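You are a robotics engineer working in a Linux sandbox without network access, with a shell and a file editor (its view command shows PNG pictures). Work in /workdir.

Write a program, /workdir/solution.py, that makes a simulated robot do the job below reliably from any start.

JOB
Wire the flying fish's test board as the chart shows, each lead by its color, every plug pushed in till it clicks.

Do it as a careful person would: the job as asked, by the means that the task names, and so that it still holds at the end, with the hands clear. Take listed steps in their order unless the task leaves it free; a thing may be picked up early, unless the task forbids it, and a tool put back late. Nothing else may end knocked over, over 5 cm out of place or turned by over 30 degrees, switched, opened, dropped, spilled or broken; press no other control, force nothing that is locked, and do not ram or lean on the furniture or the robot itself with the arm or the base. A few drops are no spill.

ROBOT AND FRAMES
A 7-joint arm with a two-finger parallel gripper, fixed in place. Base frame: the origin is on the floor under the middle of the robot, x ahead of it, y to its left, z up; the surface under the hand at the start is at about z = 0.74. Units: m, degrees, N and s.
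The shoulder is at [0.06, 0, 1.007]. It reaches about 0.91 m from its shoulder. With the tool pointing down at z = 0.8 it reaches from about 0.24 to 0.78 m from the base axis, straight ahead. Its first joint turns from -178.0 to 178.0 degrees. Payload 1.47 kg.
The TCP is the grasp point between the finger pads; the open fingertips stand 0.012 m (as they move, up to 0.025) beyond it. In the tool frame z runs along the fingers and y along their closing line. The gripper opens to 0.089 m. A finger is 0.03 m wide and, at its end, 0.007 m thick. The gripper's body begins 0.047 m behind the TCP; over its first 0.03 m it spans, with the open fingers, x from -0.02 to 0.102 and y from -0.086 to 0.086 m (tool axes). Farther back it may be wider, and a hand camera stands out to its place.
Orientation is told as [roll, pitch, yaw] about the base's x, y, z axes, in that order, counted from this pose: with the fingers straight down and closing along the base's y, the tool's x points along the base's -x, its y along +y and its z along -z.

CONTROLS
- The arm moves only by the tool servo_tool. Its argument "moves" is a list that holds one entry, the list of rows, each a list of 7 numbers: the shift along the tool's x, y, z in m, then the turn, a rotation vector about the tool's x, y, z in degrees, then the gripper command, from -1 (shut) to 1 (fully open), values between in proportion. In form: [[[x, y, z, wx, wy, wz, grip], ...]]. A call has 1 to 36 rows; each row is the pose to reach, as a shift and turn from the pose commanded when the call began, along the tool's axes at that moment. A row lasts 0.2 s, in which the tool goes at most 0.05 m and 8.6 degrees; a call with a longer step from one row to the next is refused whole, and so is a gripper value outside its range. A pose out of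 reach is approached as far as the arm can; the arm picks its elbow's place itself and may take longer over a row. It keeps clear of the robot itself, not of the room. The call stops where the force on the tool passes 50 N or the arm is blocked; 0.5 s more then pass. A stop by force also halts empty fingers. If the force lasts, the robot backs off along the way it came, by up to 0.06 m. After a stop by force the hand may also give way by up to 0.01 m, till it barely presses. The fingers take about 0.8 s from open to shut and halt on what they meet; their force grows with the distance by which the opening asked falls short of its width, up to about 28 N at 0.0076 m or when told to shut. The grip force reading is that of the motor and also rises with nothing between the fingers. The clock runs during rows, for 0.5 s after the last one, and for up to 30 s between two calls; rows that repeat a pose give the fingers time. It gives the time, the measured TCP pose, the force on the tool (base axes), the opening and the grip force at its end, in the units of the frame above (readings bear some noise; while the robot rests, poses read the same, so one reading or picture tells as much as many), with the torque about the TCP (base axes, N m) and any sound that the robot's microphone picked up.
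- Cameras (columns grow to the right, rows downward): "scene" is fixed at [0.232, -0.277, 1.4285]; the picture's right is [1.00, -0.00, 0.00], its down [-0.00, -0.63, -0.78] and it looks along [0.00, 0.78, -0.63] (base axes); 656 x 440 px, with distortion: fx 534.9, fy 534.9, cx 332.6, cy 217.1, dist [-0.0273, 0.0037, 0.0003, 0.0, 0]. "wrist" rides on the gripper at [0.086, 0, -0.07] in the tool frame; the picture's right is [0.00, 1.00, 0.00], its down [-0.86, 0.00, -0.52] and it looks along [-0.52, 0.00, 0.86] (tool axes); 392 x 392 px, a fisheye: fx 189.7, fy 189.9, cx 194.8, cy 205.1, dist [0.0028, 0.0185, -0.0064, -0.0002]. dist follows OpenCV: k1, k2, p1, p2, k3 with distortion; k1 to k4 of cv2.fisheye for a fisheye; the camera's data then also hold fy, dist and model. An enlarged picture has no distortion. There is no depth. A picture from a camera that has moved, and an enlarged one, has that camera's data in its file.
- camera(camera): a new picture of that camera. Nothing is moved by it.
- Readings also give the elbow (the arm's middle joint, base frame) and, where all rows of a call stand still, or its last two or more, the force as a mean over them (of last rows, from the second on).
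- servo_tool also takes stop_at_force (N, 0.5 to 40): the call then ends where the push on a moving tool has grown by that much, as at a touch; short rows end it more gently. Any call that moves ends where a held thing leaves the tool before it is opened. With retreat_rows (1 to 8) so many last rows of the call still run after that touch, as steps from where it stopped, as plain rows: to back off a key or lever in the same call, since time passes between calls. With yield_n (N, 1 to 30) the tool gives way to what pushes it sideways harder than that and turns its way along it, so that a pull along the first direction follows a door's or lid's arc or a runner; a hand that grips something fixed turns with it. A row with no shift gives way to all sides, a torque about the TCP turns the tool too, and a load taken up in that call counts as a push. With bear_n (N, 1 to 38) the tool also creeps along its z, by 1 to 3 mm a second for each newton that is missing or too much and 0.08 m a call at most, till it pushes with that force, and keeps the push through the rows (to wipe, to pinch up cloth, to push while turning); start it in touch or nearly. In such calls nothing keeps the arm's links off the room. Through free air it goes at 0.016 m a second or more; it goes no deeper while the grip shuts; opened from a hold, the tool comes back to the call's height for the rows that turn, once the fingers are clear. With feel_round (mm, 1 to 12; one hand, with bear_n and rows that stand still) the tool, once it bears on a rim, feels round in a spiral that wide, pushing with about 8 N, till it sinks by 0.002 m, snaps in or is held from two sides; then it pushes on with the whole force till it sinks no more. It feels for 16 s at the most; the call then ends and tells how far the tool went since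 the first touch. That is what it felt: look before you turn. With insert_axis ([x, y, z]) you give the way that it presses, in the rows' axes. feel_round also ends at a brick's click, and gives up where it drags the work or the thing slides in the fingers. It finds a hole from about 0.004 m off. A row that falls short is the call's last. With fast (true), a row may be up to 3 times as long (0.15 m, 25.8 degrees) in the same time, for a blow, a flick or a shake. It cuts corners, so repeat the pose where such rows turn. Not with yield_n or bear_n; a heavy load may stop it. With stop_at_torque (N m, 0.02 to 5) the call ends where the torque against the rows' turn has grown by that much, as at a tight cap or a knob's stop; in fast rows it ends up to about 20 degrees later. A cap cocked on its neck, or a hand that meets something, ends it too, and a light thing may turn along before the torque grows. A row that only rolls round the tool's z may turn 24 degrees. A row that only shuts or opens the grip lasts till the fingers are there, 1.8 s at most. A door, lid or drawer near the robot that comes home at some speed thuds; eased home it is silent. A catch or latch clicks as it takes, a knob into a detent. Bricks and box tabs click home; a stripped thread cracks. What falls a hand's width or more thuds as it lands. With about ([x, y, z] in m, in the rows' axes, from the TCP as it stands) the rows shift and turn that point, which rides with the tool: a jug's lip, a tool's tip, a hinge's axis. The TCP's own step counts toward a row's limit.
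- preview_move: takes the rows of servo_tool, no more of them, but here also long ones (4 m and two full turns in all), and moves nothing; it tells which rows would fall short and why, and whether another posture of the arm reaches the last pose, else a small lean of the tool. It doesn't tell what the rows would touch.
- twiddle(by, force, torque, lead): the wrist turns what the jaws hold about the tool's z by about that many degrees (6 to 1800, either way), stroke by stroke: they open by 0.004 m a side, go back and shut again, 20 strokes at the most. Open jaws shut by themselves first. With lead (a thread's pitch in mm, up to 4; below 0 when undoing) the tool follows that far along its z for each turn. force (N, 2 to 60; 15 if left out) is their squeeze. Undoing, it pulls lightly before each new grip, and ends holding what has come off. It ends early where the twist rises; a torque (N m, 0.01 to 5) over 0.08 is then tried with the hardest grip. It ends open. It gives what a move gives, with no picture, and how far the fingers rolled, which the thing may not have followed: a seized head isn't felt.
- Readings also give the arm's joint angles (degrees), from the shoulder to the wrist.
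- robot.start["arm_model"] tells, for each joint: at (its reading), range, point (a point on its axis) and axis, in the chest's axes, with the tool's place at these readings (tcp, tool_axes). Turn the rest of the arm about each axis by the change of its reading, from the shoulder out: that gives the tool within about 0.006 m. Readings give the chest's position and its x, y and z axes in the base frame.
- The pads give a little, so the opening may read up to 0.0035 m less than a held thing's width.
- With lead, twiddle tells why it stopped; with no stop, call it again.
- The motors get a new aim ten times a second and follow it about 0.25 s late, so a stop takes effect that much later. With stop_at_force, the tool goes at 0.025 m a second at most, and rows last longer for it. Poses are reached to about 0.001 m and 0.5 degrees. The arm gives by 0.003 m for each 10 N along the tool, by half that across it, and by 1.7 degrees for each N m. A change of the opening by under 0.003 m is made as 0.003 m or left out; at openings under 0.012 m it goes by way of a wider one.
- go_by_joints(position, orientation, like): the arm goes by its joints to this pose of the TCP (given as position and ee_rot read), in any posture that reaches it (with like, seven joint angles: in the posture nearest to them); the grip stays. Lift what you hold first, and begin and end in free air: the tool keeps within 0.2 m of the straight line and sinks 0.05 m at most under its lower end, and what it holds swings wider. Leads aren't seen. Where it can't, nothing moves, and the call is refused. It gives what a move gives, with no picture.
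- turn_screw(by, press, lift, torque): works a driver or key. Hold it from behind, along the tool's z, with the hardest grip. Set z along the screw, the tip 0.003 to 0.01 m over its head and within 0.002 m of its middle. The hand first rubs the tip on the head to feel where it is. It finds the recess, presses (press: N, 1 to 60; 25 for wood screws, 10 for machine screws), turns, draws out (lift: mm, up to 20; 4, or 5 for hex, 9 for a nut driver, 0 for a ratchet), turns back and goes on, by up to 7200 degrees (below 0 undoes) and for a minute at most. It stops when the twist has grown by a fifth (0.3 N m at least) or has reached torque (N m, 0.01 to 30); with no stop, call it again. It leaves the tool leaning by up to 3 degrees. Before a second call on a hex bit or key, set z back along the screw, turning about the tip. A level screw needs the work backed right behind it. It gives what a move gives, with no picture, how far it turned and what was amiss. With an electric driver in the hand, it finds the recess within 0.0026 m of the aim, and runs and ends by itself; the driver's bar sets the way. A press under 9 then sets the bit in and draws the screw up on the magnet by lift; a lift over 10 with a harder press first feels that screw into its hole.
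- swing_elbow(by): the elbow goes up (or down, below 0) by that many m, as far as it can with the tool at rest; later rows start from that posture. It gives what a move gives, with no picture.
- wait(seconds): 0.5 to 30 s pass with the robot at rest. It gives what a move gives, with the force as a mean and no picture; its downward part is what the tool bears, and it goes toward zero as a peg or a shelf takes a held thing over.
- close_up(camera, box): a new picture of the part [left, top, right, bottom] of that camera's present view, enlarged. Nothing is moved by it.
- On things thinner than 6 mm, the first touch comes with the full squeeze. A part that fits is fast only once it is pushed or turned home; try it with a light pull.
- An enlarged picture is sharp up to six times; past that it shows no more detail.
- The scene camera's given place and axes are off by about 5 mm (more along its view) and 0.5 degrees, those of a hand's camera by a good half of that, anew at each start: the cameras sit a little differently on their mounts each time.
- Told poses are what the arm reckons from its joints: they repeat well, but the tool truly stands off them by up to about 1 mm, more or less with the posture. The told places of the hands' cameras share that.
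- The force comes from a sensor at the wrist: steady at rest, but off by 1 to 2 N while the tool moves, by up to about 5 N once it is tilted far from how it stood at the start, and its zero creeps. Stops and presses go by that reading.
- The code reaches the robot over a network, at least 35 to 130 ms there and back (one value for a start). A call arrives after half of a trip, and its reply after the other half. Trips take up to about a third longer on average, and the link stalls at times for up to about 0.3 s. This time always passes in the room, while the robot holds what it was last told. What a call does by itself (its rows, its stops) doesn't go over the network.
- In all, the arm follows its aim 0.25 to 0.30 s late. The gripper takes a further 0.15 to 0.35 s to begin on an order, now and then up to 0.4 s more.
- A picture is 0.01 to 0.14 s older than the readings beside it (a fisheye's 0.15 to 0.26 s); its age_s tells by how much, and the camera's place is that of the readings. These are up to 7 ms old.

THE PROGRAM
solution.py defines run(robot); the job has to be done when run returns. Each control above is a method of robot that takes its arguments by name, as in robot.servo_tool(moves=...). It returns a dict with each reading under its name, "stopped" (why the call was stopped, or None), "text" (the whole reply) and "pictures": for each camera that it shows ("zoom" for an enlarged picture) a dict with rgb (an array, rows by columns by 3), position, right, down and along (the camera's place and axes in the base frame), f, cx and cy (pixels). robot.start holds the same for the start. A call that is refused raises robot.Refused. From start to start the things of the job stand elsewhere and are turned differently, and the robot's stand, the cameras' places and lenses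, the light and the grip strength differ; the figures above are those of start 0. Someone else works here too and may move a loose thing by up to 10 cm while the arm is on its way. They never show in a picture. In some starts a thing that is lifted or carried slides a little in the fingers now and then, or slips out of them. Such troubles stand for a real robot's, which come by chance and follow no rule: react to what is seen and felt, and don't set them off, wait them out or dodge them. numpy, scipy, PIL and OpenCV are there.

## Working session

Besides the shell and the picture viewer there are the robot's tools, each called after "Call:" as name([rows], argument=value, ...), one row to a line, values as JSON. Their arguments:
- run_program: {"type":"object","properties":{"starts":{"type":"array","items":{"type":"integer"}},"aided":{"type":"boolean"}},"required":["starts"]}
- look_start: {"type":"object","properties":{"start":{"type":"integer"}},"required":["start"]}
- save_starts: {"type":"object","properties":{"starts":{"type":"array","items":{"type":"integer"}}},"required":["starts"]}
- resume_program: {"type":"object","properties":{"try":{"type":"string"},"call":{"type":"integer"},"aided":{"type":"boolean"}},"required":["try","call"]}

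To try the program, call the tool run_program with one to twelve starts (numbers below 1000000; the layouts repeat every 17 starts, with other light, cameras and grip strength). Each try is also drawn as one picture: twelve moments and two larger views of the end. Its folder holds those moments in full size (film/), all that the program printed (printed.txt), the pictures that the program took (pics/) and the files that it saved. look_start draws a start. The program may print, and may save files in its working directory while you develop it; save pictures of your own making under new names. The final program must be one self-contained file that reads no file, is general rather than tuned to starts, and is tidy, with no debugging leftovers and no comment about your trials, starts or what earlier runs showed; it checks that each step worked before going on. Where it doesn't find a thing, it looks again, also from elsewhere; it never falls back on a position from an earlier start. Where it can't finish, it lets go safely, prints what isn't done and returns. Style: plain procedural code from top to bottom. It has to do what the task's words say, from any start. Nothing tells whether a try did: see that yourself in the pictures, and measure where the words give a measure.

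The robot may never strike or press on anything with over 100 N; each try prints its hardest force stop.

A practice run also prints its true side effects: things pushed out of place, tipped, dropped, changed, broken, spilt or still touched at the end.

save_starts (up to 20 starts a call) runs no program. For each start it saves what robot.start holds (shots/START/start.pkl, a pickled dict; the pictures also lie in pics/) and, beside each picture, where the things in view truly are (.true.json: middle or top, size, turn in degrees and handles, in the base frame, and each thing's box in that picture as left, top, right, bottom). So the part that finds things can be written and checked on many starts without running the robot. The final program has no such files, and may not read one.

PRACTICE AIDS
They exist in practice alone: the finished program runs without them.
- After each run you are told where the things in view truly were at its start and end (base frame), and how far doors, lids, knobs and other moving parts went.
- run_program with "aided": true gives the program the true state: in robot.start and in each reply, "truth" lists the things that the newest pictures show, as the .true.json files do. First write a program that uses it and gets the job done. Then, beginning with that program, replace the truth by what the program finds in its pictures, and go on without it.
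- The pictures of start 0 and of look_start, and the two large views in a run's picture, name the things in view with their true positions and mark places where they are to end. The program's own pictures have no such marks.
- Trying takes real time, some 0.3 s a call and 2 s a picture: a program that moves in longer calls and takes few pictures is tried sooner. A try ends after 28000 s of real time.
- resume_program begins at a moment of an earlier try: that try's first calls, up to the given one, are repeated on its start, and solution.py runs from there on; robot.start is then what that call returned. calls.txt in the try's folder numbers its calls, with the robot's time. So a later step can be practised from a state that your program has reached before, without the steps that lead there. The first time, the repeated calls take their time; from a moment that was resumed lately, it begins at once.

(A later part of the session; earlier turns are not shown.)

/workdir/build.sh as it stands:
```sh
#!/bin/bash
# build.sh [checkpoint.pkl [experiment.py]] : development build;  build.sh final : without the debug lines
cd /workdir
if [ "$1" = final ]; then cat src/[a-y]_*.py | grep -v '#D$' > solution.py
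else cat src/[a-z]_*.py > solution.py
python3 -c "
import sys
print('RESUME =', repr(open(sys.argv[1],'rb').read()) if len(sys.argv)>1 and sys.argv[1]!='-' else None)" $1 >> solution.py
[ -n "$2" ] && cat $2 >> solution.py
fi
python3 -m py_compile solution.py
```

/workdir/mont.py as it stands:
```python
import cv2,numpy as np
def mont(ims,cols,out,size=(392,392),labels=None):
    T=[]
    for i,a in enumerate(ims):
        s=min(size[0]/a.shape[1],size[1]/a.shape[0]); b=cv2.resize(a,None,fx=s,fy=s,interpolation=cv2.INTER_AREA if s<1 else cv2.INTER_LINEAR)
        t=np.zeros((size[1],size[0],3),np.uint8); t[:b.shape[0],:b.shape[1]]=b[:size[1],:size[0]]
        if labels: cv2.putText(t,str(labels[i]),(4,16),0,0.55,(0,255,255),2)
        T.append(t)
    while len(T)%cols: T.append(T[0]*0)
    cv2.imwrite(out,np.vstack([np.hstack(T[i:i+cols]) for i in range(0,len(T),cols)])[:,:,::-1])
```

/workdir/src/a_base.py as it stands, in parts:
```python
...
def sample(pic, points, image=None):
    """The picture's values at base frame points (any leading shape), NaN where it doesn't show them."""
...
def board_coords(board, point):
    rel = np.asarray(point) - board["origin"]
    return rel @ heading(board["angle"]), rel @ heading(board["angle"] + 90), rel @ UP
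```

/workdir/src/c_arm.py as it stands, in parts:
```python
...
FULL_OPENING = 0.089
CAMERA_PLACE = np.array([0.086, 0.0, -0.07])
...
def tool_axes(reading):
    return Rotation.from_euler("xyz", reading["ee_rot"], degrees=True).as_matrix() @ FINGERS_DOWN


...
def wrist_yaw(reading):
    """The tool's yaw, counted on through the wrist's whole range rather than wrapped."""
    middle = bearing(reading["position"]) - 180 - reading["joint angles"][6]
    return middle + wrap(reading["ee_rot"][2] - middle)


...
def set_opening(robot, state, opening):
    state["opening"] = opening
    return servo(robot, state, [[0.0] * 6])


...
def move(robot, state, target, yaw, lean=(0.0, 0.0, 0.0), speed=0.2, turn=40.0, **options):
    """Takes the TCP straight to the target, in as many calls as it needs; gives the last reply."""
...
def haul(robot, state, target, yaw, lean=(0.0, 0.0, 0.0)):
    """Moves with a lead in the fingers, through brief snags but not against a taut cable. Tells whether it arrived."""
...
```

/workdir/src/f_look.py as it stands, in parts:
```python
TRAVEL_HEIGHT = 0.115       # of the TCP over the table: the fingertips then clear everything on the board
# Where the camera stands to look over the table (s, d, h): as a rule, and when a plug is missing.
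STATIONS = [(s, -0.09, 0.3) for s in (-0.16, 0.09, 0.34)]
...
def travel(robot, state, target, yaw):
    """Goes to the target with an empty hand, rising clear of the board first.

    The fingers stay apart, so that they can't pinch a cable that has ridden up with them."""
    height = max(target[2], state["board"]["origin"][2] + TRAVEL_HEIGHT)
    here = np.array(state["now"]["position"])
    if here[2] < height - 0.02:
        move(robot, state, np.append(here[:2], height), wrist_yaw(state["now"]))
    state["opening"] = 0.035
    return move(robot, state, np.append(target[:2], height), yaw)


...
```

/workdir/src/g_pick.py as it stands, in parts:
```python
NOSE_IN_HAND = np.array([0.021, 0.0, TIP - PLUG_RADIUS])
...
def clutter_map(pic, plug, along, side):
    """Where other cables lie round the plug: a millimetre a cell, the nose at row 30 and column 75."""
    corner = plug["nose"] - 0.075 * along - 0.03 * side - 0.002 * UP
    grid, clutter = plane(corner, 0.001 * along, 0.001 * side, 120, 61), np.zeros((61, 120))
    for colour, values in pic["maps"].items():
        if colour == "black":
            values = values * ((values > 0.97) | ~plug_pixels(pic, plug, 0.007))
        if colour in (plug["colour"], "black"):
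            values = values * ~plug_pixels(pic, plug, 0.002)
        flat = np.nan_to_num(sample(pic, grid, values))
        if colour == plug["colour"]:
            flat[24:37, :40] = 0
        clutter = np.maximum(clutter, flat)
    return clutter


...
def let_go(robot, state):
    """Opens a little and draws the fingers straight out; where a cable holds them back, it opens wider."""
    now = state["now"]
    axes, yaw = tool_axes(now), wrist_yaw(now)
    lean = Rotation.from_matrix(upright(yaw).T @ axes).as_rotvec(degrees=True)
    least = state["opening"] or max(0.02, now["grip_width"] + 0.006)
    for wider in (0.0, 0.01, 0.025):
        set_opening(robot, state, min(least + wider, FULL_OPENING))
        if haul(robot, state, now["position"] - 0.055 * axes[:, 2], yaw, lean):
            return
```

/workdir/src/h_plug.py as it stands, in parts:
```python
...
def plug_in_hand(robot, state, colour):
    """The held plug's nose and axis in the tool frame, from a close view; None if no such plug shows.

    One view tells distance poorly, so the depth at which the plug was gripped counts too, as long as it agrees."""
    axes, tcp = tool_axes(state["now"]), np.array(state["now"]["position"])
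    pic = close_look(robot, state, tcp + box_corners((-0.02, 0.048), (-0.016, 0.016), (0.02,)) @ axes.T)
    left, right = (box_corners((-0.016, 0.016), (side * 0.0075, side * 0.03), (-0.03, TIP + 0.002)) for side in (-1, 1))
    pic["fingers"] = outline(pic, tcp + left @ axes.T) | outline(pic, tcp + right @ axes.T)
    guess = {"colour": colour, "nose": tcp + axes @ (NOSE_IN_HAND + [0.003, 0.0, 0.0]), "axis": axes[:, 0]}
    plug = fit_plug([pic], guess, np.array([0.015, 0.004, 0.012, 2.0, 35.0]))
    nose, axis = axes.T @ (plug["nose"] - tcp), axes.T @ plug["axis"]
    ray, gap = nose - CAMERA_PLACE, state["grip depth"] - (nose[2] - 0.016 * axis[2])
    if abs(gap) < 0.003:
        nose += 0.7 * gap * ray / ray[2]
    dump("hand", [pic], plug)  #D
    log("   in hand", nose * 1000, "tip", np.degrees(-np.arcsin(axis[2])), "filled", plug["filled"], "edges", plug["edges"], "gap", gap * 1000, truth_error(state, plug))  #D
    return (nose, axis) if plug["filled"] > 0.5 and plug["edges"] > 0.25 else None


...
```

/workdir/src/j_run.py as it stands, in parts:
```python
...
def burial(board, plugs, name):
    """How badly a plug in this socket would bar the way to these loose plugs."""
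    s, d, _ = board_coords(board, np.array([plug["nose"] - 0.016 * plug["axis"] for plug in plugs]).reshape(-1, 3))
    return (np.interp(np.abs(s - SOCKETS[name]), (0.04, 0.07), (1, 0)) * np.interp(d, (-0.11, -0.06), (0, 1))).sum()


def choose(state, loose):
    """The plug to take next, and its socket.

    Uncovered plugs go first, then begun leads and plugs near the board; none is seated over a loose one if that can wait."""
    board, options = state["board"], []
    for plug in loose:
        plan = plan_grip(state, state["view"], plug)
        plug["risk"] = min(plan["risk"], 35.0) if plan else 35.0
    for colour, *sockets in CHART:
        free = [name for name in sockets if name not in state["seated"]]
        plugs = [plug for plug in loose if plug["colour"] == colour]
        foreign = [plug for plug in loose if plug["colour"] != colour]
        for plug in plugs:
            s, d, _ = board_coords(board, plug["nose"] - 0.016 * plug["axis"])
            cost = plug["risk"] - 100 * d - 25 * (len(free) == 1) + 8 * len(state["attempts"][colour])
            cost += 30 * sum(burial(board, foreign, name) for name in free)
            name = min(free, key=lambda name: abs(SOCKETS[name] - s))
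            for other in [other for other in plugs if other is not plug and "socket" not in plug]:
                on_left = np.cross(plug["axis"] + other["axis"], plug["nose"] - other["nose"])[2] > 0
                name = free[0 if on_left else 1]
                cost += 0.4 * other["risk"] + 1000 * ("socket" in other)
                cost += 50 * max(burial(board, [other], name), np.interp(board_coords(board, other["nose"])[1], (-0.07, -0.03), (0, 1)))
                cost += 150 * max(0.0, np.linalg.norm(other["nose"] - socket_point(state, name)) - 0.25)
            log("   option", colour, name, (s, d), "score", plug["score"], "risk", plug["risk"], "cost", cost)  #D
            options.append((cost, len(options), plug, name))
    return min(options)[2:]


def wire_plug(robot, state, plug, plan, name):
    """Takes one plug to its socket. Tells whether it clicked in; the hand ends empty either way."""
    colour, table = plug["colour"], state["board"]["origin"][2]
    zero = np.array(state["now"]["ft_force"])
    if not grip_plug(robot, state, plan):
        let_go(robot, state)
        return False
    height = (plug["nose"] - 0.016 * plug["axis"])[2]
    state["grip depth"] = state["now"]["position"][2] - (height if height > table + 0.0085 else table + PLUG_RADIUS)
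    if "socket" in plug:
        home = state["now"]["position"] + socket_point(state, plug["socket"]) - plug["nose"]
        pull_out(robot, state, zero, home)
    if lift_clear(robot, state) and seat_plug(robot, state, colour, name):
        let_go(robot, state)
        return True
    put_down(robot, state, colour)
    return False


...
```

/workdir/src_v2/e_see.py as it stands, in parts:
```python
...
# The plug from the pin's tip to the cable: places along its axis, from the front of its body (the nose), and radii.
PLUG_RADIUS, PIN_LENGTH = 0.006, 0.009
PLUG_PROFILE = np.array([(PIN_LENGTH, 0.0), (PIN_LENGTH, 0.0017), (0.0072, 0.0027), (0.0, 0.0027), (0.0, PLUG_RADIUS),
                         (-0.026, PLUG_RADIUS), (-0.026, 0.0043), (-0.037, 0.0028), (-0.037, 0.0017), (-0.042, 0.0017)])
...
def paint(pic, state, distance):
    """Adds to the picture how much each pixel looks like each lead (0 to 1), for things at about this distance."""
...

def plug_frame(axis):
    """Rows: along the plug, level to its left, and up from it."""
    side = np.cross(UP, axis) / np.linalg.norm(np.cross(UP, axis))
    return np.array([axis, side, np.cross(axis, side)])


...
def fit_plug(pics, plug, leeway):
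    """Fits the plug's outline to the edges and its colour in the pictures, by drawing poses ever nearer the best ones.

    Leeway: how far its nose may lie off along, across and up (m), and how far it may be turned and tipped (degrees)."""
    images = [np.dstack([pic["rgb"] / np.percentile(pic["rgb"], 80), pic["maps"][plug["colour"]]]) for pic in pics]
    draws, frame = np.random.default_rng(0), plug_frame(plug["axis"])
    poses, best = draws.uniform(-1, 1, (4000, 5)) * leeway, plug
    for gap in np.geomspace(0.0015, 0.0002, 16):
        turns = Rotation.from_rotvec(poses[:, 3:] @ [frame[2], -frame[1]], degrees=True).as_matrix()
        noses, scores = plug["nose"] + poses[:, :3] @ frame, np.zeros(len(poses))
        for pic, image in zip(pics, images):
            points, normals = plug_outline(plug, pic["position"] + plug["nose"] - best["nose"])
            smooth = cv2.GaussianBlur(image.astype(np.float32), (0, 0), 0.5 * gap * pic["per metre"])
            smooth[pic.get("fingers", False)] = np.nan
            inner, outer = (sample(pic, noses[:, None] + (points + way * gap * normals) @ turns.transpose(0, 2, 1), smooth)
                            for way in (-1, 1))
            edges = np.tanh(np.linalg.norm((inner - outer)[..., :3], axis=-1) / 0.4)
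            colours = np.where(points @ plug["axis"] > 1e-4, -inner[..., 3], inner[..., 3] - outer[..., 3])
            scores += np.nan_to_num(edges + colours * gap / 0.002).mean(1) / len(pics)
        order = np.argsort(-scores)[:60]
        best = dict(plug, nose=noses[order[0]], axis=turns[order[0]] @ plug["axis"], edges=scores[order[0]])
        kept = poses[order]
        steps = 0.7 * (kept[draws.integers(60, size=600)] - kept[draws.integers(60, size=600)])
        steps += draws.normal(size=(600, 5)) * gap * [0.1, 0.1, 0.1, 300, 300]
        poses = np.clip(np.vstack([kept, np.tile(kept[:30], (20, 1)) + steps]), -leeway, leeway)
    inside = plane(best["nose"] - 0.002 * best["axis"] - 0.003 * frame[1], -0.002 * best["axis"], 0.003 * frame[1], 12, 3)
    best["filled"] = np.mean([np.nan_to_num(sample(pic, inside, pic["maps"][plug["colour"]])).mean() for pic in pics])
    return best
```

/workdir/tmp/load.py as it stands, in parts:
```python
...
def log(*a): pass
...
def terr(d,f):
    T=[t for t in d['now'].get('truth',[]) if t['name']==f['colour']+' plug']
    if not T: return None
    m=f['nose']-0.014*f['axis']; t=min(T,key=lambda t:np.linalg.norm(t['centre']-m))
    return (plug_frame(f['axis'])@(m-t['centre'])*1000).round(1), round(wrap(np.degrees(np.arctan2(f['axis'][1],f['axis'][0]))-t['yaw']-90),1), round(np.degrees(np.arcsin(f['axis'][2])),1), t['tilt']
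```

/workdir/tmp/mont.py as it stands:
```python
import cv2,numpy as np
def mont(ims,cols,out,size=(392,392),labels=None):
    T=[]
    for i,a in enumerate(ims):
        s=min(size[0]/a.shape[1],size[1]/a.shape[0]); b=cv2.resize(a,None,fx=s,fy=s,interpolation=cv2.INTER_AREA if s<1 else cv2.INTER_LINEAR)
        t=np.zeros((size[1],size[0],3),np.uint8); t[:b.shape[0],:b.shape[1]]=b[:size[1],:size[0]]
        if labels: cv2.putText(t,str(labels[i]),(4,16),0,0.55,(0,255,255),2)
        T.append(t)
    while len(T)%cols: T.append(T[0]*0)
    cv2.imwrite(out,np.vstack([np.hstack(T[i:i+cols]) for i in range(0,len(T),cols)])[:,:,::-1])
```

```bash
cd /workdir && cp -r src src_v3 && python3 - <<'E'
import re
p='src/e_see.py'; s=open(p).read()
s=s.replace('''PLUG_RADIUS, PIN_LENGTH = 0.006, 0.009
''','''PLUG_RADIUS, PIN_LENGTH, PLUG_WAIST = 0.006, 0.009, 0.016
''')
s=s.replace('''    Leeway: how far its nose may lie off along''','''    Leeway: how far its waist may lie off along''')
s=s.replace('''        noses, scores = plug["nose"] + poses[:, :3] @ frame, np.zeros(len(poses))
''','''        noses = waist(plug) + poses[:, :3] @ frame + PLUG_WAIST * turns @ plug["axis"]
        scores = np.zeros(len(poses))
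''')
s=s.replace('''def plug_frame(axis):''','''def waist(plug):
    """The point on the plug's axis where the fingers take it."""
    return plug["nose"] - PLUG_WAIST * plug["axis"]


def plug_frame(axis):''')
open(p,'w').write(s)
E
cat > tmp/t20.py <<'E'
exec(open('tmp/load.py').read())
import re
rows=[]
for run in sorted(glob.glob('runs/017_start*')):
    gaps=[float(m) for m in re.findall(r'in hand .* gap (\S+)',open(run+'/log.txt').read())]
    for k,(fn,gap) in enumerate(zip(sorted(glob.glob(run+'/d*_hand.pkl')),gaps)):
        if abs(gap)<1.2 and k%5: continue
        d=pickle.load(open(fn,'rb')); now=d['now']; axes,tcp=tool_axes(now),np.array(now['position'])
        old=d['plug']; depth=(axes.T@(waist(old)-tcp))[2]+gap/1000
        pic=paint(d['pics'][0],d['state'],0.11); col=old['colour']
        g={'colour':col,'nose':tcp+axes@[0.024,0,depth],'axis':axes[:,0]}
        free=fit_plug([pic],g,np.array([0.015,0.004,0.012,2.,35.]))
        held=fit_plug([pic],g,np.array([0.015,0.004,0.0007,2.,35.]))
        print(fn[9:-9],col,'gap %.1f'%gap,'old',terr(d,old)[0],terr(d,old)[2],'free %.3f'%free['edges'],terr(d,free)[0],terr(d,free)[2],'held %.3f'%held['edges'],terr(d,held)[0],terr(d,held)[2],terr(d,held)[3],flush=True)
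E
python3 tmp/t20.py
```

```text
start0/d003 red gap -0.1 old [-1.8 -0.6  0.3] -0.3 free 0.574 [-1.8 -0.6  0.3] -0.3 held 0.574 [-1.9 -0.6  0.3] -0.3 90
start0/d018 green gap -0.4 old [-1.9 -0.6 -0.7] 0.1 free 0.554 [-2.  -0.6 -0.7] 0.0 held 0.554 [-1.9 -0.6 -0.6] 0.1 90
start0/d021 blue gap -1.6 old [-2.6 -0.4 -2. ] -0.4 free 0.615 [-2.5 -0.4 -1.8] -0.6 held 0.610 [-1.8 -0.4 -0.9] 0.3 90
start1/d003 green gap -3.3 old [-2.6 -1.8 -4.3] -6.4 free 0.434 [-3.3 -1.7 -5.8] -8.6 held 0.454 [-0.7 -2.  -0.5] -2.5 90
start1/d004 green gap -4.9 old [-3.4 -0.9 -5.9] -9.8 free 0.446 [-3.4 -0.9 -6. ] -10.2 held 0.473 [-0.7 -1.2 -0.6] -1.0 90
start1/d005 green gap -1.7 old [-1.9 -1.4 -1.4] -3.0 free 0.515 [-1.9 -1.4 -1.3] -3.2 held 0.513 [-1.1 -1.4 -0.3] -0.5 90
start1/d006 green gap -4.2 old [-3.9 -1.2 -5.5] -9.1 free 0.453 [-4.  -1.2 -5.3] -8.1 held 0.482 [-1.9 -1.5 -1. ] -0.3 90
start1/d007 green gap -2.0 old [-2.9 -1.3 -2.3] -3.3 free 0.457 [-3.2 -1.2 -2.9] -4.1 held 0.470 [-1.7 -1.4 -0.8] -0.5 90
start1/d008 green gap -0.8 old [-1.5 -1.5 -1. ] -1.1 free 0.475 [-1.9 -1.5 -1.6] -2.1 held 0.486 [-1.4 -1.5 -0.9] -0.8 90
start1/d023 yellow gap 0.2 old [-1.  -0.9 -0. ] 0.1 free 0.558 [-1.  -0.9  0. ] 0.1 held 0.558 [-0.9 -0.9  0.1] 0.1 90
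start10/d003 black gap -1.3 old [-2.  -1.8 -1.6] -0.8 free 0.527 [-2.1 -1.8 -1.8] -1.0 held 0.533 [-1.4 -1.8 -0.6] 0.4 90
start10/d012 green gap -3.8 old [-2.5 -1.2 -1.2] -2.4 free 0.479 [-2.4 -1.2 -1.1] -2.2 held 0.474 [ 0.3 -1.4  2.2] 1.7 90
start10/d018 yellow gap -0.4 old [-1.3 -1.5 -0.5] -0.8 free 0.486 [-1.3 -1.5 -0.6] -0.9 held 0.486 [-1.4 -1.5 -0.6] -0.9 90
start10/d021 blue gap -1.7 old [-2.  -1.7 -2.3] -1.6 free 0.459 [-1.4 -1.8 -1.5] -1.0 held 0.428 [ 0.1 -1.9  0.2] 1.8 90
start11/d003 black gap -1.5 old [-1.3 -1.4 -2.2] -1.1 free 0.556 [-1.1 -1.4 -2. ] -0.6 held 0.554 [-0.6 -1.4 -1.2] 0.2 90
start11/d006 black gap -1.9 old [-1.3 -1.  -2.8] -2.1 free 0.484 [-1.2 -1.  -2.6] -1.7 held 0.483 [-0.3 -0.9 -1.4] -0.2 90
start11/d019 blue gap -2.0 old [-1.5 -1.6 -2.4] -0.4 free 0.580 [-1.6 -1.6 -2.4] -0.6 held 0.564 [-0.5 -1.6 -1.1] 0.6 90
start11/d022 yellow gap 3.8 old [ 3.9 -1.1  3. ] 1.8 free 0.301 [ 3.9 -1.1  3. ] 1.8 held 0.231 [ 3.7 -1.3 -0.4] 14.6 90
start11/d031 yellow gap -1.2 old [-1.1 -1.2 -1.7] -1.2 free 0.446 [-1.3 -1.2 -2. ] -1.4 held 0.443 [-0.7 -1.2 -1.1] -0.6 89
start11/d039 red gap 0.7 old [ 0.6 -1.6  0.1] 0.2 free 0.557 [ 0.7 -1.6  0.3] 0.3 held 0.556 [ 0.4 -1.7 -0.2] -0.1 89
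start6/d003 black gap -0.4 old [-1.3  0.7 -2. ] -2.1 free 0.509 [-1.1  0.7 -1.7] -1.5 held 0.508 [-1.4  0.7 -2. ] -2.1 90
start6/d012 green gap -1.3 old [-2.5  1.4 -2.9] -3.0 free 0.516 [-2.1  1.4 -2.5] -2.3 held 0.516 [-1.8  1.4 -2. ] -1.2 90
start6/d018 yellow gap 0.1 old [-1.3  0.3 -1.1] -1.3 free 0.465 [-0.8  0.3 -0.4] -1.0 held 0.462 [-1.1  0.3 -0.8] -1.5 90
start7/d003 green gap -0.5 old [-1.2  0.6 -0.7] -0.6 free 0.498 [-0.9  0.6 -0.4] 0.1 held 0.495 [-1.2  0.6 -0.7] -0.5 90
start7/d018 yellow gap 0.6 old [-1.1  0.9  0.1] 0.8 free 0.549 [-1.3  0.9 -0.1] 0.6 held 0.549 [-1.2  0.9  0. ] 0.8 90
start7/d028 black gap -1.6 old [-1.6 -0.1 -1. ] -0.7 free 0.571 [-1.5 -0.1 -0.8] -0.7 held 0.569 [-0.8 -0.2  0. ] 0.2 90
start8/d003 black gap -0.0 old [-0.   1.3 -1. ] -0.0 free 0.574 [-0.1  1.3 -1.1] -0.1 held 0.574 [-0.1  1.3 -1.1] -0.1 90
start8/d018 blue gap -0.1 old [ 0.7  0.8 -0.6] -0.1 free 0.604 [ 0.8  0.8 -0.5] 0.0 held 0.604 [ 0.6  0.8 -0.7] -0.1 90
start9/d003 red gap 0.1 old [ 0.1 -0.1 -0.7] 0.4 free 0.603 [ 0.  -0.1 -0.8] 0.2 held 0.603 [ 0.1 -0.1 -0.7] 0.4 90
start9/d026 green gap -0.5 old [-0.2  0.1 -1.4] 0.3 free 0.589 [-0.1  0.1 -1.2] 0.5 held 0.589 [-0.2  0.1 -1.3] 0.4 90
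start9/d031 yellow gap 1.8 old [ 0.8  0.2 -0.9] 0.5 free 0.581 [ 1.   0.2 -0.7] 0.7 held 0.560 [-0.1  0.3 -2. ] -1.0 89
```

```bash
cd /workdir && python3 - <<'E'
def sub(p,a,b):
    s=open(p).read(); assert s.count(a)==1,(p,a,s.count(a)); open(p,'w').write(s.replace(a,b))
sub('src/g_pick.py','''        if colour == plug["colour"]:
            flat[24:37, :40] = 0
''','''        if colour == plug["colour"]:
            flat[24:37, :40] = 0
            flat[27:34, 52:73] = sample(pic, grid[27:34, 52:73], pic["maps"][colour]) < 0.2
''')
sub('src/g_pick.py','''    """Opens a little and draws the fingers straight out; where a cable holds them back, it opens wider."""
''','''    """Opens a little, draws the fingers straight out, then rises till no cable can still cling to them.

    Where a cable holds the hand back, it opens wider and gives way to the pull."""
''')
sub('src/g_pick.py','''        set_opening(robot, state, min(least + wider, FULL_OPENING))
        if haul(robot, state, now["position"] - 0.055 * axes[:, 2], yaw, lean):
            return
''','''        zero = np.array(set_opening(robot, state, min(least + wider, FULL_OPENING))["ft_force"])
        if haul(robot, state, now["position"] - 0.05 * axes[:, 2], yaw, lean):
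            break
    for opening, bearable in ((0.035, 4.0), (0.06, 5.0), (0.02, 6.0), (0.06, 8.0), (0.035, 12.0), (0.035, 20.0)):
        here, state["opening"] = np.array(state["now"]["position"][:2]), opening
        top = np.append(here * min(1.0, 0.58 / np.linalg.norm(here)), state["board"]["origin"][2] + FREE_HEIGHT)
        if not move(robot, state, top, yaw, speed=0.04, stop_at_force=bearable)["stopped"]:
            return
        pull = (state["now"]["ft_force"] - zero) * [1, 1, 0]
        log("   CLING", state["now"]["ft_force"] - zero, board_coords(state["board"], state["now"]["position"]))  #D
        haul(robot, state, state["now"]["position"] + 0.04 * pull / (np.linalg.norm(pull) + 0.2), yaw)
''')
sub('src/f_look.py','''# Where the camera stands''','''FREE_HEIGHT = 0.23          # and here they are beyond the reach of a lead that is plugged in at both ends
# Where the camera stands''')
sub('src/f_look.py','''    height = max(target[2], state["board"]["origin"][2] + TRAVEL_HEIGHT)
    here = np.array(state["now"]["position"])
    if here[2] < height - 0.02:
        move(robot, state, np.append(here[:2], height), wrist_yaw(state["now"]))
    state["opening"] = 0.035
    return move(robot, state, np.append(target[:2], height), yaw)
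''','''    here, height = state["now"]["position"], state["board"]["origin"][2] + TRAVEL_HEIGHT
    if here[2] < height - 0.02:
        move(robot, state, np.append(here[:2], height), wrist_yaw(state["now"]))
    state["opening"] = 0.035
    return move(robot, state, np.append(target[:2], max(target[2], height)), yaw)
''')
sub('src/h_plug.py','''    One view tells distance poorly, so the depth at which the plug was gripped counts too, as long as it agrees."""''',
'''    One view tells distance poorly, so the depth at which the plug was gripped counts too, as far as it fits."""''')
sub('src/h_plug.py','''    guess = {"colour": colour, "nose": tcp + axes @ (NOSE_IN_HAND + [0.003, 0.0, 0.0]), "axis": axes[:, 0]}
    plug = fit_plug([pic], guess, np.array([0.015, 0.004, 0.012, 2.0, 35.0]))
    nose, axis = axes.T @ (plug["nose"] - tcp), axes.T @ plug["axis"]
    ray, gap = nose - CAMERA_PLACE, state["grip depth"] - (nose[2] - 0.016 * axis[2])
    if abs(gap) < 0.003:
        nose += 0.7 * gap * ray / ray[2]
''','''    guess = {"colour": colour, "nose": tcp + axes @ [NOSE_IN_HAND[0], 0.0, state["grip depth"]], "axis": axes[:, 0]}
    fits = [fit_plug([pic], guess, np.array([0.015, 0.004, slide, 2.0, 35.0])) for slide in (0.0007, 0.012)]
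    plug, weights = max(fits, key=lambda fit: fit["edges"]), [np.exp(fit["edges"] / 0.01) for fit in fits]
    nose, axis = (np.average([fit[part] for fit in fits], 0, weights) for part in ("nose", "axis"))
    nose, axis = axes.T @ (nose - tcp), axes.T @ axis
    gap = state["grip depth"] - (nose[2] - 0.016 * axis[2])  #D
''')
s=open('src/j_run.py').read()
s=s.replace('np.array([plug["nose"] - 0.016 * plug["axis"] for plug in plugs])','np.array([waist(plug) for plug in plugs])').replace('board_coords(board, plug["nose"] - 0.016 * plug["axis"])','board_coords(board, waist(plug))').replace('(plug["nose"] - 0.016 * plug["axis"])[2]','waist(plug)[2]')
open('src/j_run.py','w').write(s)
E
grep -n '0.016' src/*.py | cut -c1-160
cat > tmp/t21.py <<'E'
exec(open('tmp/load.py').read())
for k,fn in enumerate(sorted(glob.glob('runs/017_start*/d*_inspect.pkl'))):
    d=pickle.load(open(fn,'rb')); old=d['plug']
    if 'edges' not in old: continue
    st=d['state']; pic=paint(d['pics'][1],st,0.17)
    c=clutter_map(pic,old,*plug_frame(old['axis']*[1,1,0]/np.linalg.norm(old['axis'][:2]))[:2])
    cover=c[27:34,52:73].sum()
    if cover>1: print(fn,old['colour'],cover,old['filled'])
    if old['filled']<1 or abs(old['axis'][2])>0.1 or k%12==0:
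        pics=[paint(d['pics'][0],st,0.17),pic]
        ax=old['axis']*[1,1,0]; ax/=np.linalg.norm(ax); nose=waist(old)+0.016*ax+[0.001,-0.001,0]; nose[2]=st['board']['origin'][2]+0.013
        f=fit_plug(pics,dict(old,nose=nose,axis=ax),np.array([0.004, 0.004, 0.01, 10.0, 35.0]))
        print('   ',fn[9:-12],'%.3f %.3f'%(old['edges'],f['edges']),terr(d,old),terr(d,f))
E
python3 tmp/t21.py
```

```text
src/d_cal.py:38:    for reach in (0.016, 0.008, 0.003):
src/e_see.py:6:PLUG_RADIUS, PIN_LENGTH, PLUG_WAIST = 0.006, 0.009, 0.016
src/g_pick.py:22:    blocks += [(left, right, 0.036, MODULE_DEPTH, MODULE_HEIGHT + 0.016) for left, right, _, _ in MODULES[1:]]
src/h_plug.py:32:    pic = close_look(robot, state, tcp + box_corners((-0.02, 0.048), (-0.016, 0.016), (0.02,)) @ axes.T)
src/h_plug.py:33:    left, right = (box_corners((-0.016, 0.016), (side * 0.0075, side * 0.03), (-0.03, TIP + 0.002)) for side in (-1, 1))
src/h_plug.py:40:    gap = state["grip depth"] - (nose[2] - 0.016 * axis[2])  #D
    start0/d002 0.444 0.444 (array([-1.8, -0.6, -0.7]), np.float64(-0.4), np.float64(-0.4), 90) (array([-1.8, -0.6, -0.7]), np.float64(-0.5), np.float64(-0.1), 90)
    start0/d031 0.366 0.373 (array([-1.9, -2.5,  3.3]), np.float64(-0.4), np.float64(-25.6), 64) (array([-1.9, -2.5,  3.4]), np.float64(-0.4), np.float64(-25.5), 64)
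    start0/d033 0.422 0.422 (array([-1. , -1.7,  0. ]), np.float64(-0.2), np.float64(-0.9), 90) (array([-1. , -1.7,  0. ]), np.float64(-0.2), np.float64(-0.8), 90)
    start1/d002 0.518 0.519 (array([ 0.1,  0.2, -1.5]), np.float64(-0.2), np.float64(-1.4), 90) (array([ 0.1,  0.2, -1.5]), np.float64(-0.2), np.float64(-1.3), 90)
runs/017_start1/d034_inspect.pkl black 1.1707739853154635 1.0
    start10/d002 0.462 0.463 (array([-2. , -0.5, -1.2]), np.float64(-0.1), np.float64(-3.9), 90) (array([-2. , -0.5, -1.1]), np.float64(-0.1), np.float64(-3.8), 90)
    start10/d008 0.380 0.380 (array([-0. ,  0. ,  0.3]), np.float64(0.3), np.float64(-1.4), 90) (array([-0. ,  0. ,  0.3]), np.float64(0.3), np.float64(-1.1), 90)
    start10/d029 0.392 0.395 (array([ 0.8, -1.1,  1. ]), np.float64(-0.0), np.float64(-7.1), 83) (array([ 0.7, -1.1,  1. ]), np.float64(0.0), np.float64(-6.8), 83)
    start11/d011 0.463 0.463 (array([-1.5, -2.9, -2.7]), np.float64(-0.4), np.float64(1.1), 90) (array([-1.5, -2.9, -2.9]), np.float64(-0.3), np.float64(0.7), 90)
    start6/d005 0.542 0.544 (array([-0.2, -0.1, -0.2]), np.float64(0.4), np.float64(-0.6), 90) (array([-0.3, -0.1, -0.3]), np.float64(0.4), np.float64(-0.4), 90)
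runs/017_start6/d025_inspect.pkl blue 49.0 0.82982063
    start6/d025 0.360 0.362 (array([-1.4,  0.3, -3.2]), np.float64(0.2), np.float64(-2.9), 90) (array([-1.3,  0.3, -3.3]), np.float64(0.3), np.float64(-3.2), 90)
    start7/d008 0.558 0.560 (array([-2.6, -0.1, -0.9]), np.float64(-0.4), np.float64(-1.1), 90) (array([-2.6, -0.1, -0.9]), np.float64(-0.5), np.float64(-1.0), 90)
    start7/d037 0.535 0.445 (array([-2.4, -1.3,  0.6]), np.float64(-0.1), np.float64(-10.4), 80) (array([-1.5, -1.3,  1. ]), np.float64(-0.5), np.float64(-8.6), 80)
    start7/d039 0.558 0.560 (array([-2. , -0.4, -0. ]), np.float64(0.5), np.float64(-1.1), 90) (array([-2. , -0.4,  0. ]), np.float64(0.4), np.float64(-1.0), 90)
    start9/d005 0.560 0.561 (array([-0.9,  0.8, -0.7]), np.float64(-0.0), np.float64(-2.1), 90) (array([-1. ,  0.8, -0.8]), np.float64(0.0), np.float64(-2.1), 90)
    start9/d028 0.522 0.523 (array([-1.2, -1.7, -1.1]), np.float64(-0.2), np.float64(-1.3), 90) (array([-1.2, -1.6, -1.1]), np.float64(-0.2), np.float64(-1.2), 90)
    start9/d036 0.620 0.622 (array([-1.8, -0.9, -1.4]), np.float64(0.1), np.float64(-1.8), 90) (array([-1.8, -0.9, -1.5]), np.float64(0.1), np.float64(-1.9), 90)
```

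```bash
cd /workdir && ./build.sh && df -h /workdir | tail -1
```

```text
/dev/vda        252G  2.7G   79G   4% /
```

Call:
run_program(starts=[12,13,14,15,16,36,20,21,22], aided=true)

```text
start 12: the program ran to its end; ended at 725 s after 462 calls; force stops 0; side effects: none; picture: runs/018_start12/film.png
truly, at the start (base frame, m): red lead middle [0.231, 0.524, 0.743]; red plug middle [0.298, 0.442, 0.746], turned -127.0 degrees; red plug middle [0.33, 0.485, 0.746], turned -127.0 degrees; black lead middle [0.296, 0.304, 0.743]; black plug middle [0.216, 0.384, 0.746], turned 31.0 degrees; black plug middle [0.276, 0.401, 0.746], turned 34.0 degrees; yellow lead middle [0.522, 0.058, 0.743]; yellow plug middle [0.43, 0.111, 0.746], turned 45.0 degrees; yellow plug middle [0.468, 0.149, 0.746], turned 45.0 degrees; blue lead middle [0.321, 0.264, 0.744]; blue plug middle [0.388, 0.181, 0.746], turned -126.0 degrees; blue plug middle [0.42, 0.226, 0.746], turned -129.0 degrees; green lead middle [0.531, 0.262, 0.743]; green plug middle [0.551, 0.158, 0.746], turned -157.0 degrees; green plug middle [0.6, 0.18, 0.746], turned -157.0 degrees; wiring chart middle [0.614, 0.54, 0.873], turned -46.0 degrees
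truly, at the end (base frame, m): red lead middle [0.216, 0.478, 0.758]; red plug middle [0.314, 0.521, 0.774], turned -45.0 degrees; red plug middle [0.263, 0.574, 0.774], turned -45.0 degrees; black lead middle [0.344, 0.375, 0.759]; black plug middle [0.344, 0.492, 0.774], turned -45.0 degrees; black plug middle [0.4, 0.435, 0.774], turned -45.0 degrees; yellow lead middle [0.454, 0.267, 0.761]; yellow plug middle [0.429, 0.408, 0.774], turned -45.0 degrees; yellow plug middle [0.595, 0.242, 0.774], turned -46.0 degrees; blue lead middle [0.42, 0.283, 0.756]; blue plug middle [0.542, 0.295, 0.774], turned -46.0 degrees; blue plug middle [0.457, 0.379, 0.774], turned -45.0 degrees; green lead middle [0.505, 0.216, 0.755]; green plug middle [0.647, 0.188, 0.774], turned -45.0 degrees; green plug middle [0.485, 0.351, 0.774], turned -45.0 degrees
All ten plugs are in.
failed attempts 0 drags 2

start 13: the program ran to its end; ended at 662 s after 432 calls; force stops 0; side effects: none; picture: runs/018_start13/film.png
truly, at the start (base frame, m): red lead middle [0.049, 0.583, 0.743]; red plug middle [0.125, 0.508, 0.746], turned -120.0 degrees; red plug middle [0.152, 0.555, 0.746], turned -120.0 degrees; black lead middle [0.221, 0.553, 0.743]; black plug middle [0.147, 0.628, 0.746], turned 31.0 degrees; black plug middle [0.193, 0.656, 0.746], turned 30.0 degrees; yellow lead middle [0.455, 0.173, 0.743]; yellow plug middle [0.372, 0.239, 0.746], turned 37.0 degrees; yellow plug middle [0.415, 0.272, 0.746], turned 37.0 degrees; blue lead middle [0.221, 0.525, 0.743]; blue plug middle [0.245, 0.421, 0.746], turned -152.0 degrees; blue plug middle [0.293, 0.446, 0.746], turned -153.0 degrees; green lead middle [0.335, 0.431, 0.743]; green plug middle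 [0.387, 0.333, 0.746], turned -118.0 degrees; green plug middle [0.413, 0.381, 0.746], turned -118.0 degrees
truly, at the end (base frame, m): red lead middle [0.146, 0.618, 0.757]; black lead middle [0.258, 0.52, 0.758]; black plug middle [0.274, 0.633, 0.774], turned -44.0 degrees; black plug middle [0.33, 0.578, 0.774], turned -45.0 degrees; yellow lead middle [0.384, 0.408, 0.76]; yellow plug middle [0.357, 0.549, 0.774], turned -45.0 degrees; yellow plug middle [0.524, 0.383, 0.774], turned -45.0 degrees; blue lead middle [0.344, 0.439, 0.756]; blue plug middle [0.47, 0.435, 0.774], turned -45.0 degrees; blue plug middle [0.386, 0.52, 0.774], turned -45.0 degrees; green lead middle [0.435, 0.358, 0.758]; green plug middle [0.577, 0.33, 0.774], turned -45.0 degrees; green plug middle [0.415, 0.492, 0.774], turned -44.0 degrees
All ten plugs are in.
failed attempts 0 drags 0

start 14: the program ran to its end; ended at 892 s after 548 calls; force stops 0; side effects: none; picture: runs/018_start14/film.png
truly, at the start (base frame, m): red lead middle [0.123, 0.611, 0.743]; red plug middle [0.144, 0.52, 0.746], turned -171.0 degrees; red plug middle [0.197, 0.528, 0.746], turned -171.0 degrees; black lead middle [0.236, 0.613, 0.743]; black plug middle [0.135, 0.644, 0.746], turned 58.0 degrees; black plug middle [0.163, 0.69, 0.746], turned 58.0 degrees; yellow lead middle [0.493, 0.26, 0.743]; yellow plug middle [0.391, 0.267, 0.746], turned 78.0 degrees; yellow plug middle [0.402, 0.319, 0.746], turned 78.0 degrees; blue lead middle [0.235, 0.522, 0.743]; blue plug middle [0.328, 0.471, 0.746], turned -104.0 degrees; blue plug middle [0.341, 0.524, 0.746], turned -104.0 degrees; green lead middle [0.397, 0.379, 0.743]; green plug middle [0.471, 0.302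, 0.746], turned -122.0 degrees; green plug middle [0.499, 0.348, 0.746], turned -122.0 degrees
truly, at the end (base frame, m): red lead middle [0.21, 0.614, 0.763]; red plug middle [0.243, 0.662, 0.774], turned -45.0 degrees; red plug middle [0.191, 0.715, 0.774], turned -46.0 degrees; black lead middle [0.219, 0.555, 0.758]; black plug middle [0.273, 0.633, 0.774], turned -45.0 degrees; black plug middle [0.33, 0.578, 0.774], turned -46.0 degrees; yellow lead middle [0.382, 0.409, 0.76]; yellow plug middle [0.358, 0.549, 0.774], turned -45.0 degrees; yellow plug middle [0.523, 0.383, 0.774], turned -46.0 degrees; blue lead middle [0.355, 0.415, 0.754]; blue plug middle [0.471, 0.436, 0.774], turned -45.0 degrees; blue plug middle [0.386, 0.521, 0.774], turned -45.0 degrees; green lead middle [0.443, 0.35, 0.757]; green plug middle [0.577, 0.33, 0.774], turned -45.0 degrees; green plug middle [0.414, 0.492, 0.774], turned -45.0 degrees
All ten plugs are in.
failed attempts 3 drags 3

start 15: the program ran to its end; ended at 625 s after 409 calls; force stops 0; side effects: none; picture: runs/018_start15/film.png
truly, at the start (base frame, m): red lead middle [0.037, 0.475, 0.742]; red plug middle [0.129, 0.422, 0.746], turned -106.0 degrees; red plug middle [0.144, 0.474, 0.746], turned -106.0 degrees; black lead middle [0.31, 0.402, 0.743]; black plug middle [0.213, 0.446, 0.746], turned 51.0 degrees; black plug middle [0.247, 0.488, 0.746], turned 51.0 degrees; yellow lead middle [0.493, 0.141, 0.743]; yellow plug middle [0.391, 0.167, 0.746], turned 61.0 degrees; yellow plug middle [0.417, 0.214, 0.746], turned 61.0 degrees; blue lead middle [0.246, 0.29, 0.743]; blue plug middle [0.343, 0.247, 0.746], turned -100.0 degrees; blue plug middle [0.352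, 0.3, 0.746], turned -100.0 degrees; green lead middle [0.43, 0.275, 0.743]; green plug middle [0.513, 0.212, 0.746], turned -112.0 degrees; green plug middle [0.534, 0.262, 0.746], turned -112.0 degrees; wiring chart middle [0.614, 0.544, 0.873], turned -50.0 degrees
truly, at the end (base frame, m): red lead middle [0.146, 0.548, 0.757]; red plug middle [0.244, 0.592, 0.774], turned -45.0 degrees; red plug middle [0.192, 0.645, 0.774], turned -45.0 degrees; black lead middle [0.233, 0.461, 0.756]; black plug middle [0.274, 0.563, 0.774], turned -45.0 degrees; black plug middle [0.329, 0.506, 0.774], turned -45.0 degrees; yellow lead middle [0.383, 0.337, 0.762]; yellow plug middle [0.358, 0.478, 0.774], turned -45.0 degrees; yellow plug middle [0.524, 0.312, 0.774], turned -45.0 degrees; blue lead middle [0.358, 0.338, 0.756]; blue plug middle [0.47, 0.365, 0.774], turned -45.0 degrees; blue plug middle [0.386, 0.449, 0.774], turned -45.0 degrees; green lead middle [0.434, 0.289, 0.753]; green plug middle [0.577, 0.259, 0.774], turned -45.0 degrees; green plug middle [0.414, 0.421, 0.774], turned -45.0 degrees; wiring chart middle [0.614, 0.544, 0.873], turned -50.0 degrees
All ten plugs are in.
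failed attempts 0 drags 0

start 16: the program ran to its end; ended at 743 s after 470 calls; force stops 0; side effects: none; picture: runs/018_start16/film.png
truly, at the start (base frame, m): red lead middle [0.107, 0.435, 0.743]; red plug middle [0.176, 0.354, 0.746], turned -125.0 degrees; red plug middle [0.207, 0.398, 0.746], turned -125.0 degrees; black lead middle [0.334, 0.457, 0.743]; black plug middle [0.23, 0.479, 0.746], turned 63.0 degrees; black plug middle [0.255, 0.528, 0.746], turned 63.0 degrees; yellow lead middle [0.516, 0.046, 0.743]; yellow plug middle [0.437, 0.117, 0.746], turned 34.0 degrees; yellow plug middle [0.482, 0.147, 0.746], turned 34.0 degrees; blue lead middle [0.259, 0.359, 0.743]; blue plug middle [0.353, 0.321, 0.746], turned -98.0 degrees; blue plug middle [0.36, 0.375, 0.746], turned -98.0 degrees; green lead middle [0.29, 0.262, 0.743]; green plug middle [0.36, 0.182, 0.746], turned -124.0 degrees; green plug middle [0.39, 0.226, 0.746], turned -124.0 degrees
truly, at the end (base frame, m): red lead middle [0.181, 0.512, 0.758]; red plug middle [0.279, 0.557, 0.774], turned -45.0 degrees; red plug middle [0.226, 0.608, 0.774], turned -45.0 degrees; black lead middle [0.321, 0.416, 0.755]; black plug middle [0.309, 0.527, 0.774], turned -45.0 degrees; black plug middle [0.365, 0.472, 0.774], turned -46.0 degrees; yellow lead middle [0.42, 0.302, 0.759]; yellow plug middle [0.393, 0.443, 0.774], turned -45.0 degrees; yellow plug middle [0.559, 0.277, 0.774], turned -46.0 degrees; blue lead middle [0.401, 0.303, 0.755]; blue plug middle [0.507, 0.33, 0.774], turned -45.0 degrees; blue plug middle [0.422, 0.415, 0.774], turned -46.0 degrees; green lead middle [0.478, 0.246, 0.761]; green plug middle [0.612, 0.223, 0.774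], turned -45.0 degrees; green plug middle [0.45, 0.386, 0.774], turned -45.0 degrees
All ten plugs are in.
failed attempts 0 drags 2

start 36: the program ran to its end; ended at 847 s after 513 calls; force stops 0; side effects: none; picture: runs/018_start36/film.png
truly, at the start (base frame, m): red lead middle [0.023, 0.574, 0.743]; red plug middle [0.102, 0.503, 0.746], turned -117.0 degrees; red plug middle [0.127, 0.552, 0.746], turned -117.0 degrees; black lead middle [0.263, 0.512, 0.744]; black plug middle [0.222, 0.558, 0.746], turned 20.0 degrees; black plug middle [0.273, 0.577, 0.746], turned 20.0 degrees; yellow lead middle [0.458, 0.237, 0.743]; yellow plug middle [0.378, 0.3, 0.746], turned 45.0 degrees; yellow plug middle [0.416, 0.338, 0.746], turned 45.0 degrees; blue lead middle [0.279, 0.476, 0.748]; blue plug middle [0.314, 0.488, 0.746], turned -130.0 degrees; blue plug middle [0.348, 0.53, 0.746], turned -129.0 degrees; green lead middle [0.397, 0.344, 0.743]; green plug middle [0.433, 0.241, 0.746], turned -141.0 degrees; green plug middle [0.474, 0.275, 0.746], turned -141.0 degrees
truly, at the end (base frame, m): red lead middle [0.145, 0.619, 0.758]; red plug middle [0.244, 0.663, 0.774], turned -45.0 degrees; red plug middle [0.192, 0.715, 0.774], turned -45.0 degrees; black lead middle [0.259, 0.565, 0.766]; black plug middle [0.274, 0.633, 0.774], turned -45.0 degrees; black plug middle [0.329, 0.577, 0.773], turned -45.0 degrees; yellow lead middle [0.389, 0.415, 0.761]; yellow plug middle [0.358, 0.549, 0.774], turned -44.0 degrees; yellow plug middle [0.524, 0.383, 0.774], turned -46.0 degrees; blue lead middle [0.413, 0.427, 0.781]; blue plug middle [0.471, 0.435, 0.775], turned 40.0 degrees; blue plug middle [0.385, 0.52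, 0.774], turned -46.0 degrees; green lead middle [0.454, 0.379, 0.764]; green plug middle [0.577, 0.33, 0.774], turned -46.0 degrees; green plug middle [0.414, 0.492, 0.774], turned -45.0 degrees
All ten plugs are in.
failed attempts 1 drags 3

start 20: the program ran to its end; ended at 695 s after 450 calls; force stops 0; side effects: none; picture: runs/018_start20/film.png
truly, at the start (base frame, m): red lead middle [0.204, 0.5, 0.743]; red plug middle [0.233, 0.398, 0.746], turned -150.0 degrees; red plug middle [0.28, 0.425, 0.746], turned -150.0 degrees; black lead middle [0.382, 0.422, 0.743]; black plug middle [0.305, 0.495, 0.746], turned 34.0 degrees; black plug middle [0.351, 0.523, 0.746], turned 32.0 degrees; yellow lead middle [0.581, 0.136, 0.743]; yellow plug middle [0.479, 0.164, 0.746], turned 60.0 degrees; yellow plug middle [0.506, 0.211, 0.746], turned 60.0 degrees; blue lead middle [0.371, 0.362, 0.743]; blue plug middle [0.405, 0.261, 0.746], turned -147.0 degrees; blue plug middle [0.45, 0.292, 0.746], turned -148.0 degrees; green lead middle [0.581, 0.288, 0.743]; green plug middle [0.594, 0.189, 0.746], turned -168.0 degrees; green plug middle [0.647, 0.2, 0.746], turned -168.0 degrees
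truly, at the end (base frame, m): red lead middle [0.252, 0.513, 0.757]; red plug middle [0.35, 0.557, 0.774], turned -45.0 degrees; red plug middle [0.298, 0.609, 0.774], turned -45.0 degrees; black lead middle [0.371, 0.413, 0.759]; black plug middle [0.38, 0.527, 0.774], turned -44.0 degrees; black plug middle [0.436, 0.471, 0.774], turned -45.0 degrees; yellow lead middle [0.49, 0.309, 0.761]; yellow plug middle [0.464, 0.443, 0.774], turned -45.0 degrees; yellow plug middle [0.63, 0.277, 0.774], turned -45.0 degrees; blue lead middle [0.452, 0.326, 0.756]; blue plug middle [0.577, 0.33, 0.774], turned -46.0 degrees; blue plug middle [0.492, 0.415, 0.774], turned -46.0 degrees; green lead middle [0.539, 0.255, 0.756]; green plug middle [0.683, 0.224, 0.774], turned -45.0 degrees; green plug middle [0.52, 0.386, 0.774], turned -45.0 degrees
All ten plugs are in.
failed attempts 0 drags 1

start 21: the program ran to its end; ended at 1079 s after 634 calls; force stops 0; side effects: none; picture: runs/018_start21/film.png
truly, at the start (base frame, m): red lead middle [0.221, 0.491, 0.743]; red plug middle [0.306, 0.422, 0.746], turned -103.0 degrees; red plug middle [0.318, 0.474, 0.746], turned -103.0 degrees; black lead middle [0.341, 0.445, 0.743]; black plug middle [0.25, 0.503, 0.746], turned 39.0 degrees; black plug middle [0.292, 0.537, 0.746], turned 39.0 degrees; yellow lead middle [0.643, 0.238, 0.743]; yellow plug middle [0.543, 0.274, 0.746], turned 55.0 degrees; yellow plug middle [0.574, 0.319, 0.746], turned 55.0 degrees; blue lead middle [0.366, 0.38, 0.753]; blue plug middle [0.348, 0.351, 0.746], turned -167.0 degrees; blue plug middle [0.4, 0.364, 0.746], turned -167.0 degrees; green lead middle [0.612, 0.312, 0.743]; green plug middle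 [0.657, 0.222, 0.746], turned -147.0 degrees; green plug middle [0.703, 0.251, 0.746], turned -147.0 degrees
truly, at the end (base frame, m): red lead middle [0.277, 0.564, 0.757]; red plug middle [0.386, 0.592, 0.774], turned -45.0 degrees; red plug middle [0.333, 0.644, 0.774], turned -45.0 degrees; black lead middle [0.383, 0.456, 0.756]; black plug middle [0.415, 0.562, 0.774], turned -45.0 degrees; black plug middle [0.471, 0.507, 0.774], turned -45.0 degrees; yellow lead middle [0.523, 0.339, 0.756]; yellow plug middle [0.499, 0.478, 0.774], turned -44.0 degrees; yellow plug middle [0.665, 0.312, 0.774], turned -46.0 degrees; blue lead middle [0.549, 0.402, 0.777]; blue plug middle [0.612, 0.364, 0.774], turned -45.0 degrees; blue plug middle [0.527, 0.448, 0.773], turned -44.0 degrees; green lead middle [0.585, 0.28, 0.757]; green plug middle [0.719, 0.26, 0.774], turned -46.0 degrees; green plug middle [0.556, 0.421, 0.774], turned -44.0 degrees
All ten plugs are in.
failed attempts 2 drags 7

start 22: the program ran to its end; ended at 852 s after 541 calls; force stops 0; side effects: none; picture: runs/018_start22/film.png
truly, at the start (base frame, m): red lead middle [0.08, 0.437, 0.743]; red plug middle [0.127, 0.335, 0.746], turned -147.0 degrees; red plug middle [0.156, 0.374, 0.746], turned -147.0 degrees; black lead middle [0.205, 0.462, 0.743]; black plug middle [0.107, 0.502, 0.746], turned 54.0 degrees; black plug middle [0.14, 0.545, 0.746], turned 53.0 degrees; yellow lead middle [0.389, 0.159, 0.743]; yellow plug middle [0.295, 0.207, 0.746], turned 48.0 degrees; yellow plug middle [0.331, 0.247, 0.746], turned 48.0 degrees; blue lead middle [0.179, 0.451, 0.743]; blue plug middle [0.267, 0.39, 0.746], turned -113.0 degrees; blue plug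 middle [0.285, 0.44, 0.746], turned -110.0 degrees; green lead middle [0.38, 0.319, 0.743]; green plug middle [0.404, 0.215, 0.746], turned -153.0 degrees; green plug middle [0.452, 0.24, 0.746], turned -153.0 degrees
truly, at the end (base frame, m): red lead middle [0.088, 0.634, 0.755]; red plug middle [0.173, 0.593, 0.774], turned -46.0 degrees; red plug middle [0.121, 0.644, 0.774], turned -45.0 degrees; black lead middle [0.209, 0.452, 0.756]; black plug middle [0.203, 0.562, 0.774], turned -44.0 degrees; black plug middle [0.259, 0.507, 0.774], turned -46.0 degrees; yellow lead middle [0.311, 0.342, 0.76]; yellow plug middle [0.287, 0.478, 0.774], turned -45.0 degrees; yellow plug middle [0.453, 0.312, 0.774], turned -46.0 degrees; blue lead middle [0.281, 0.353, 0.753]; blue plug middle [0.4, 0.366, 0.774], turned -46.0 degrees; blue plug middle [0.315, 0.45, 0.774], turned -45.0 degrees; green lead middle [0.366, 0.282, 0.757]; green plug middle [0.507, 0.259, 0.774], turned -46.0 degrees; green plug middle [0.344, 0.422, 0.774], turned -45.0 degrees
All ten plugs are in.
failed attempts 1 drags 2
```

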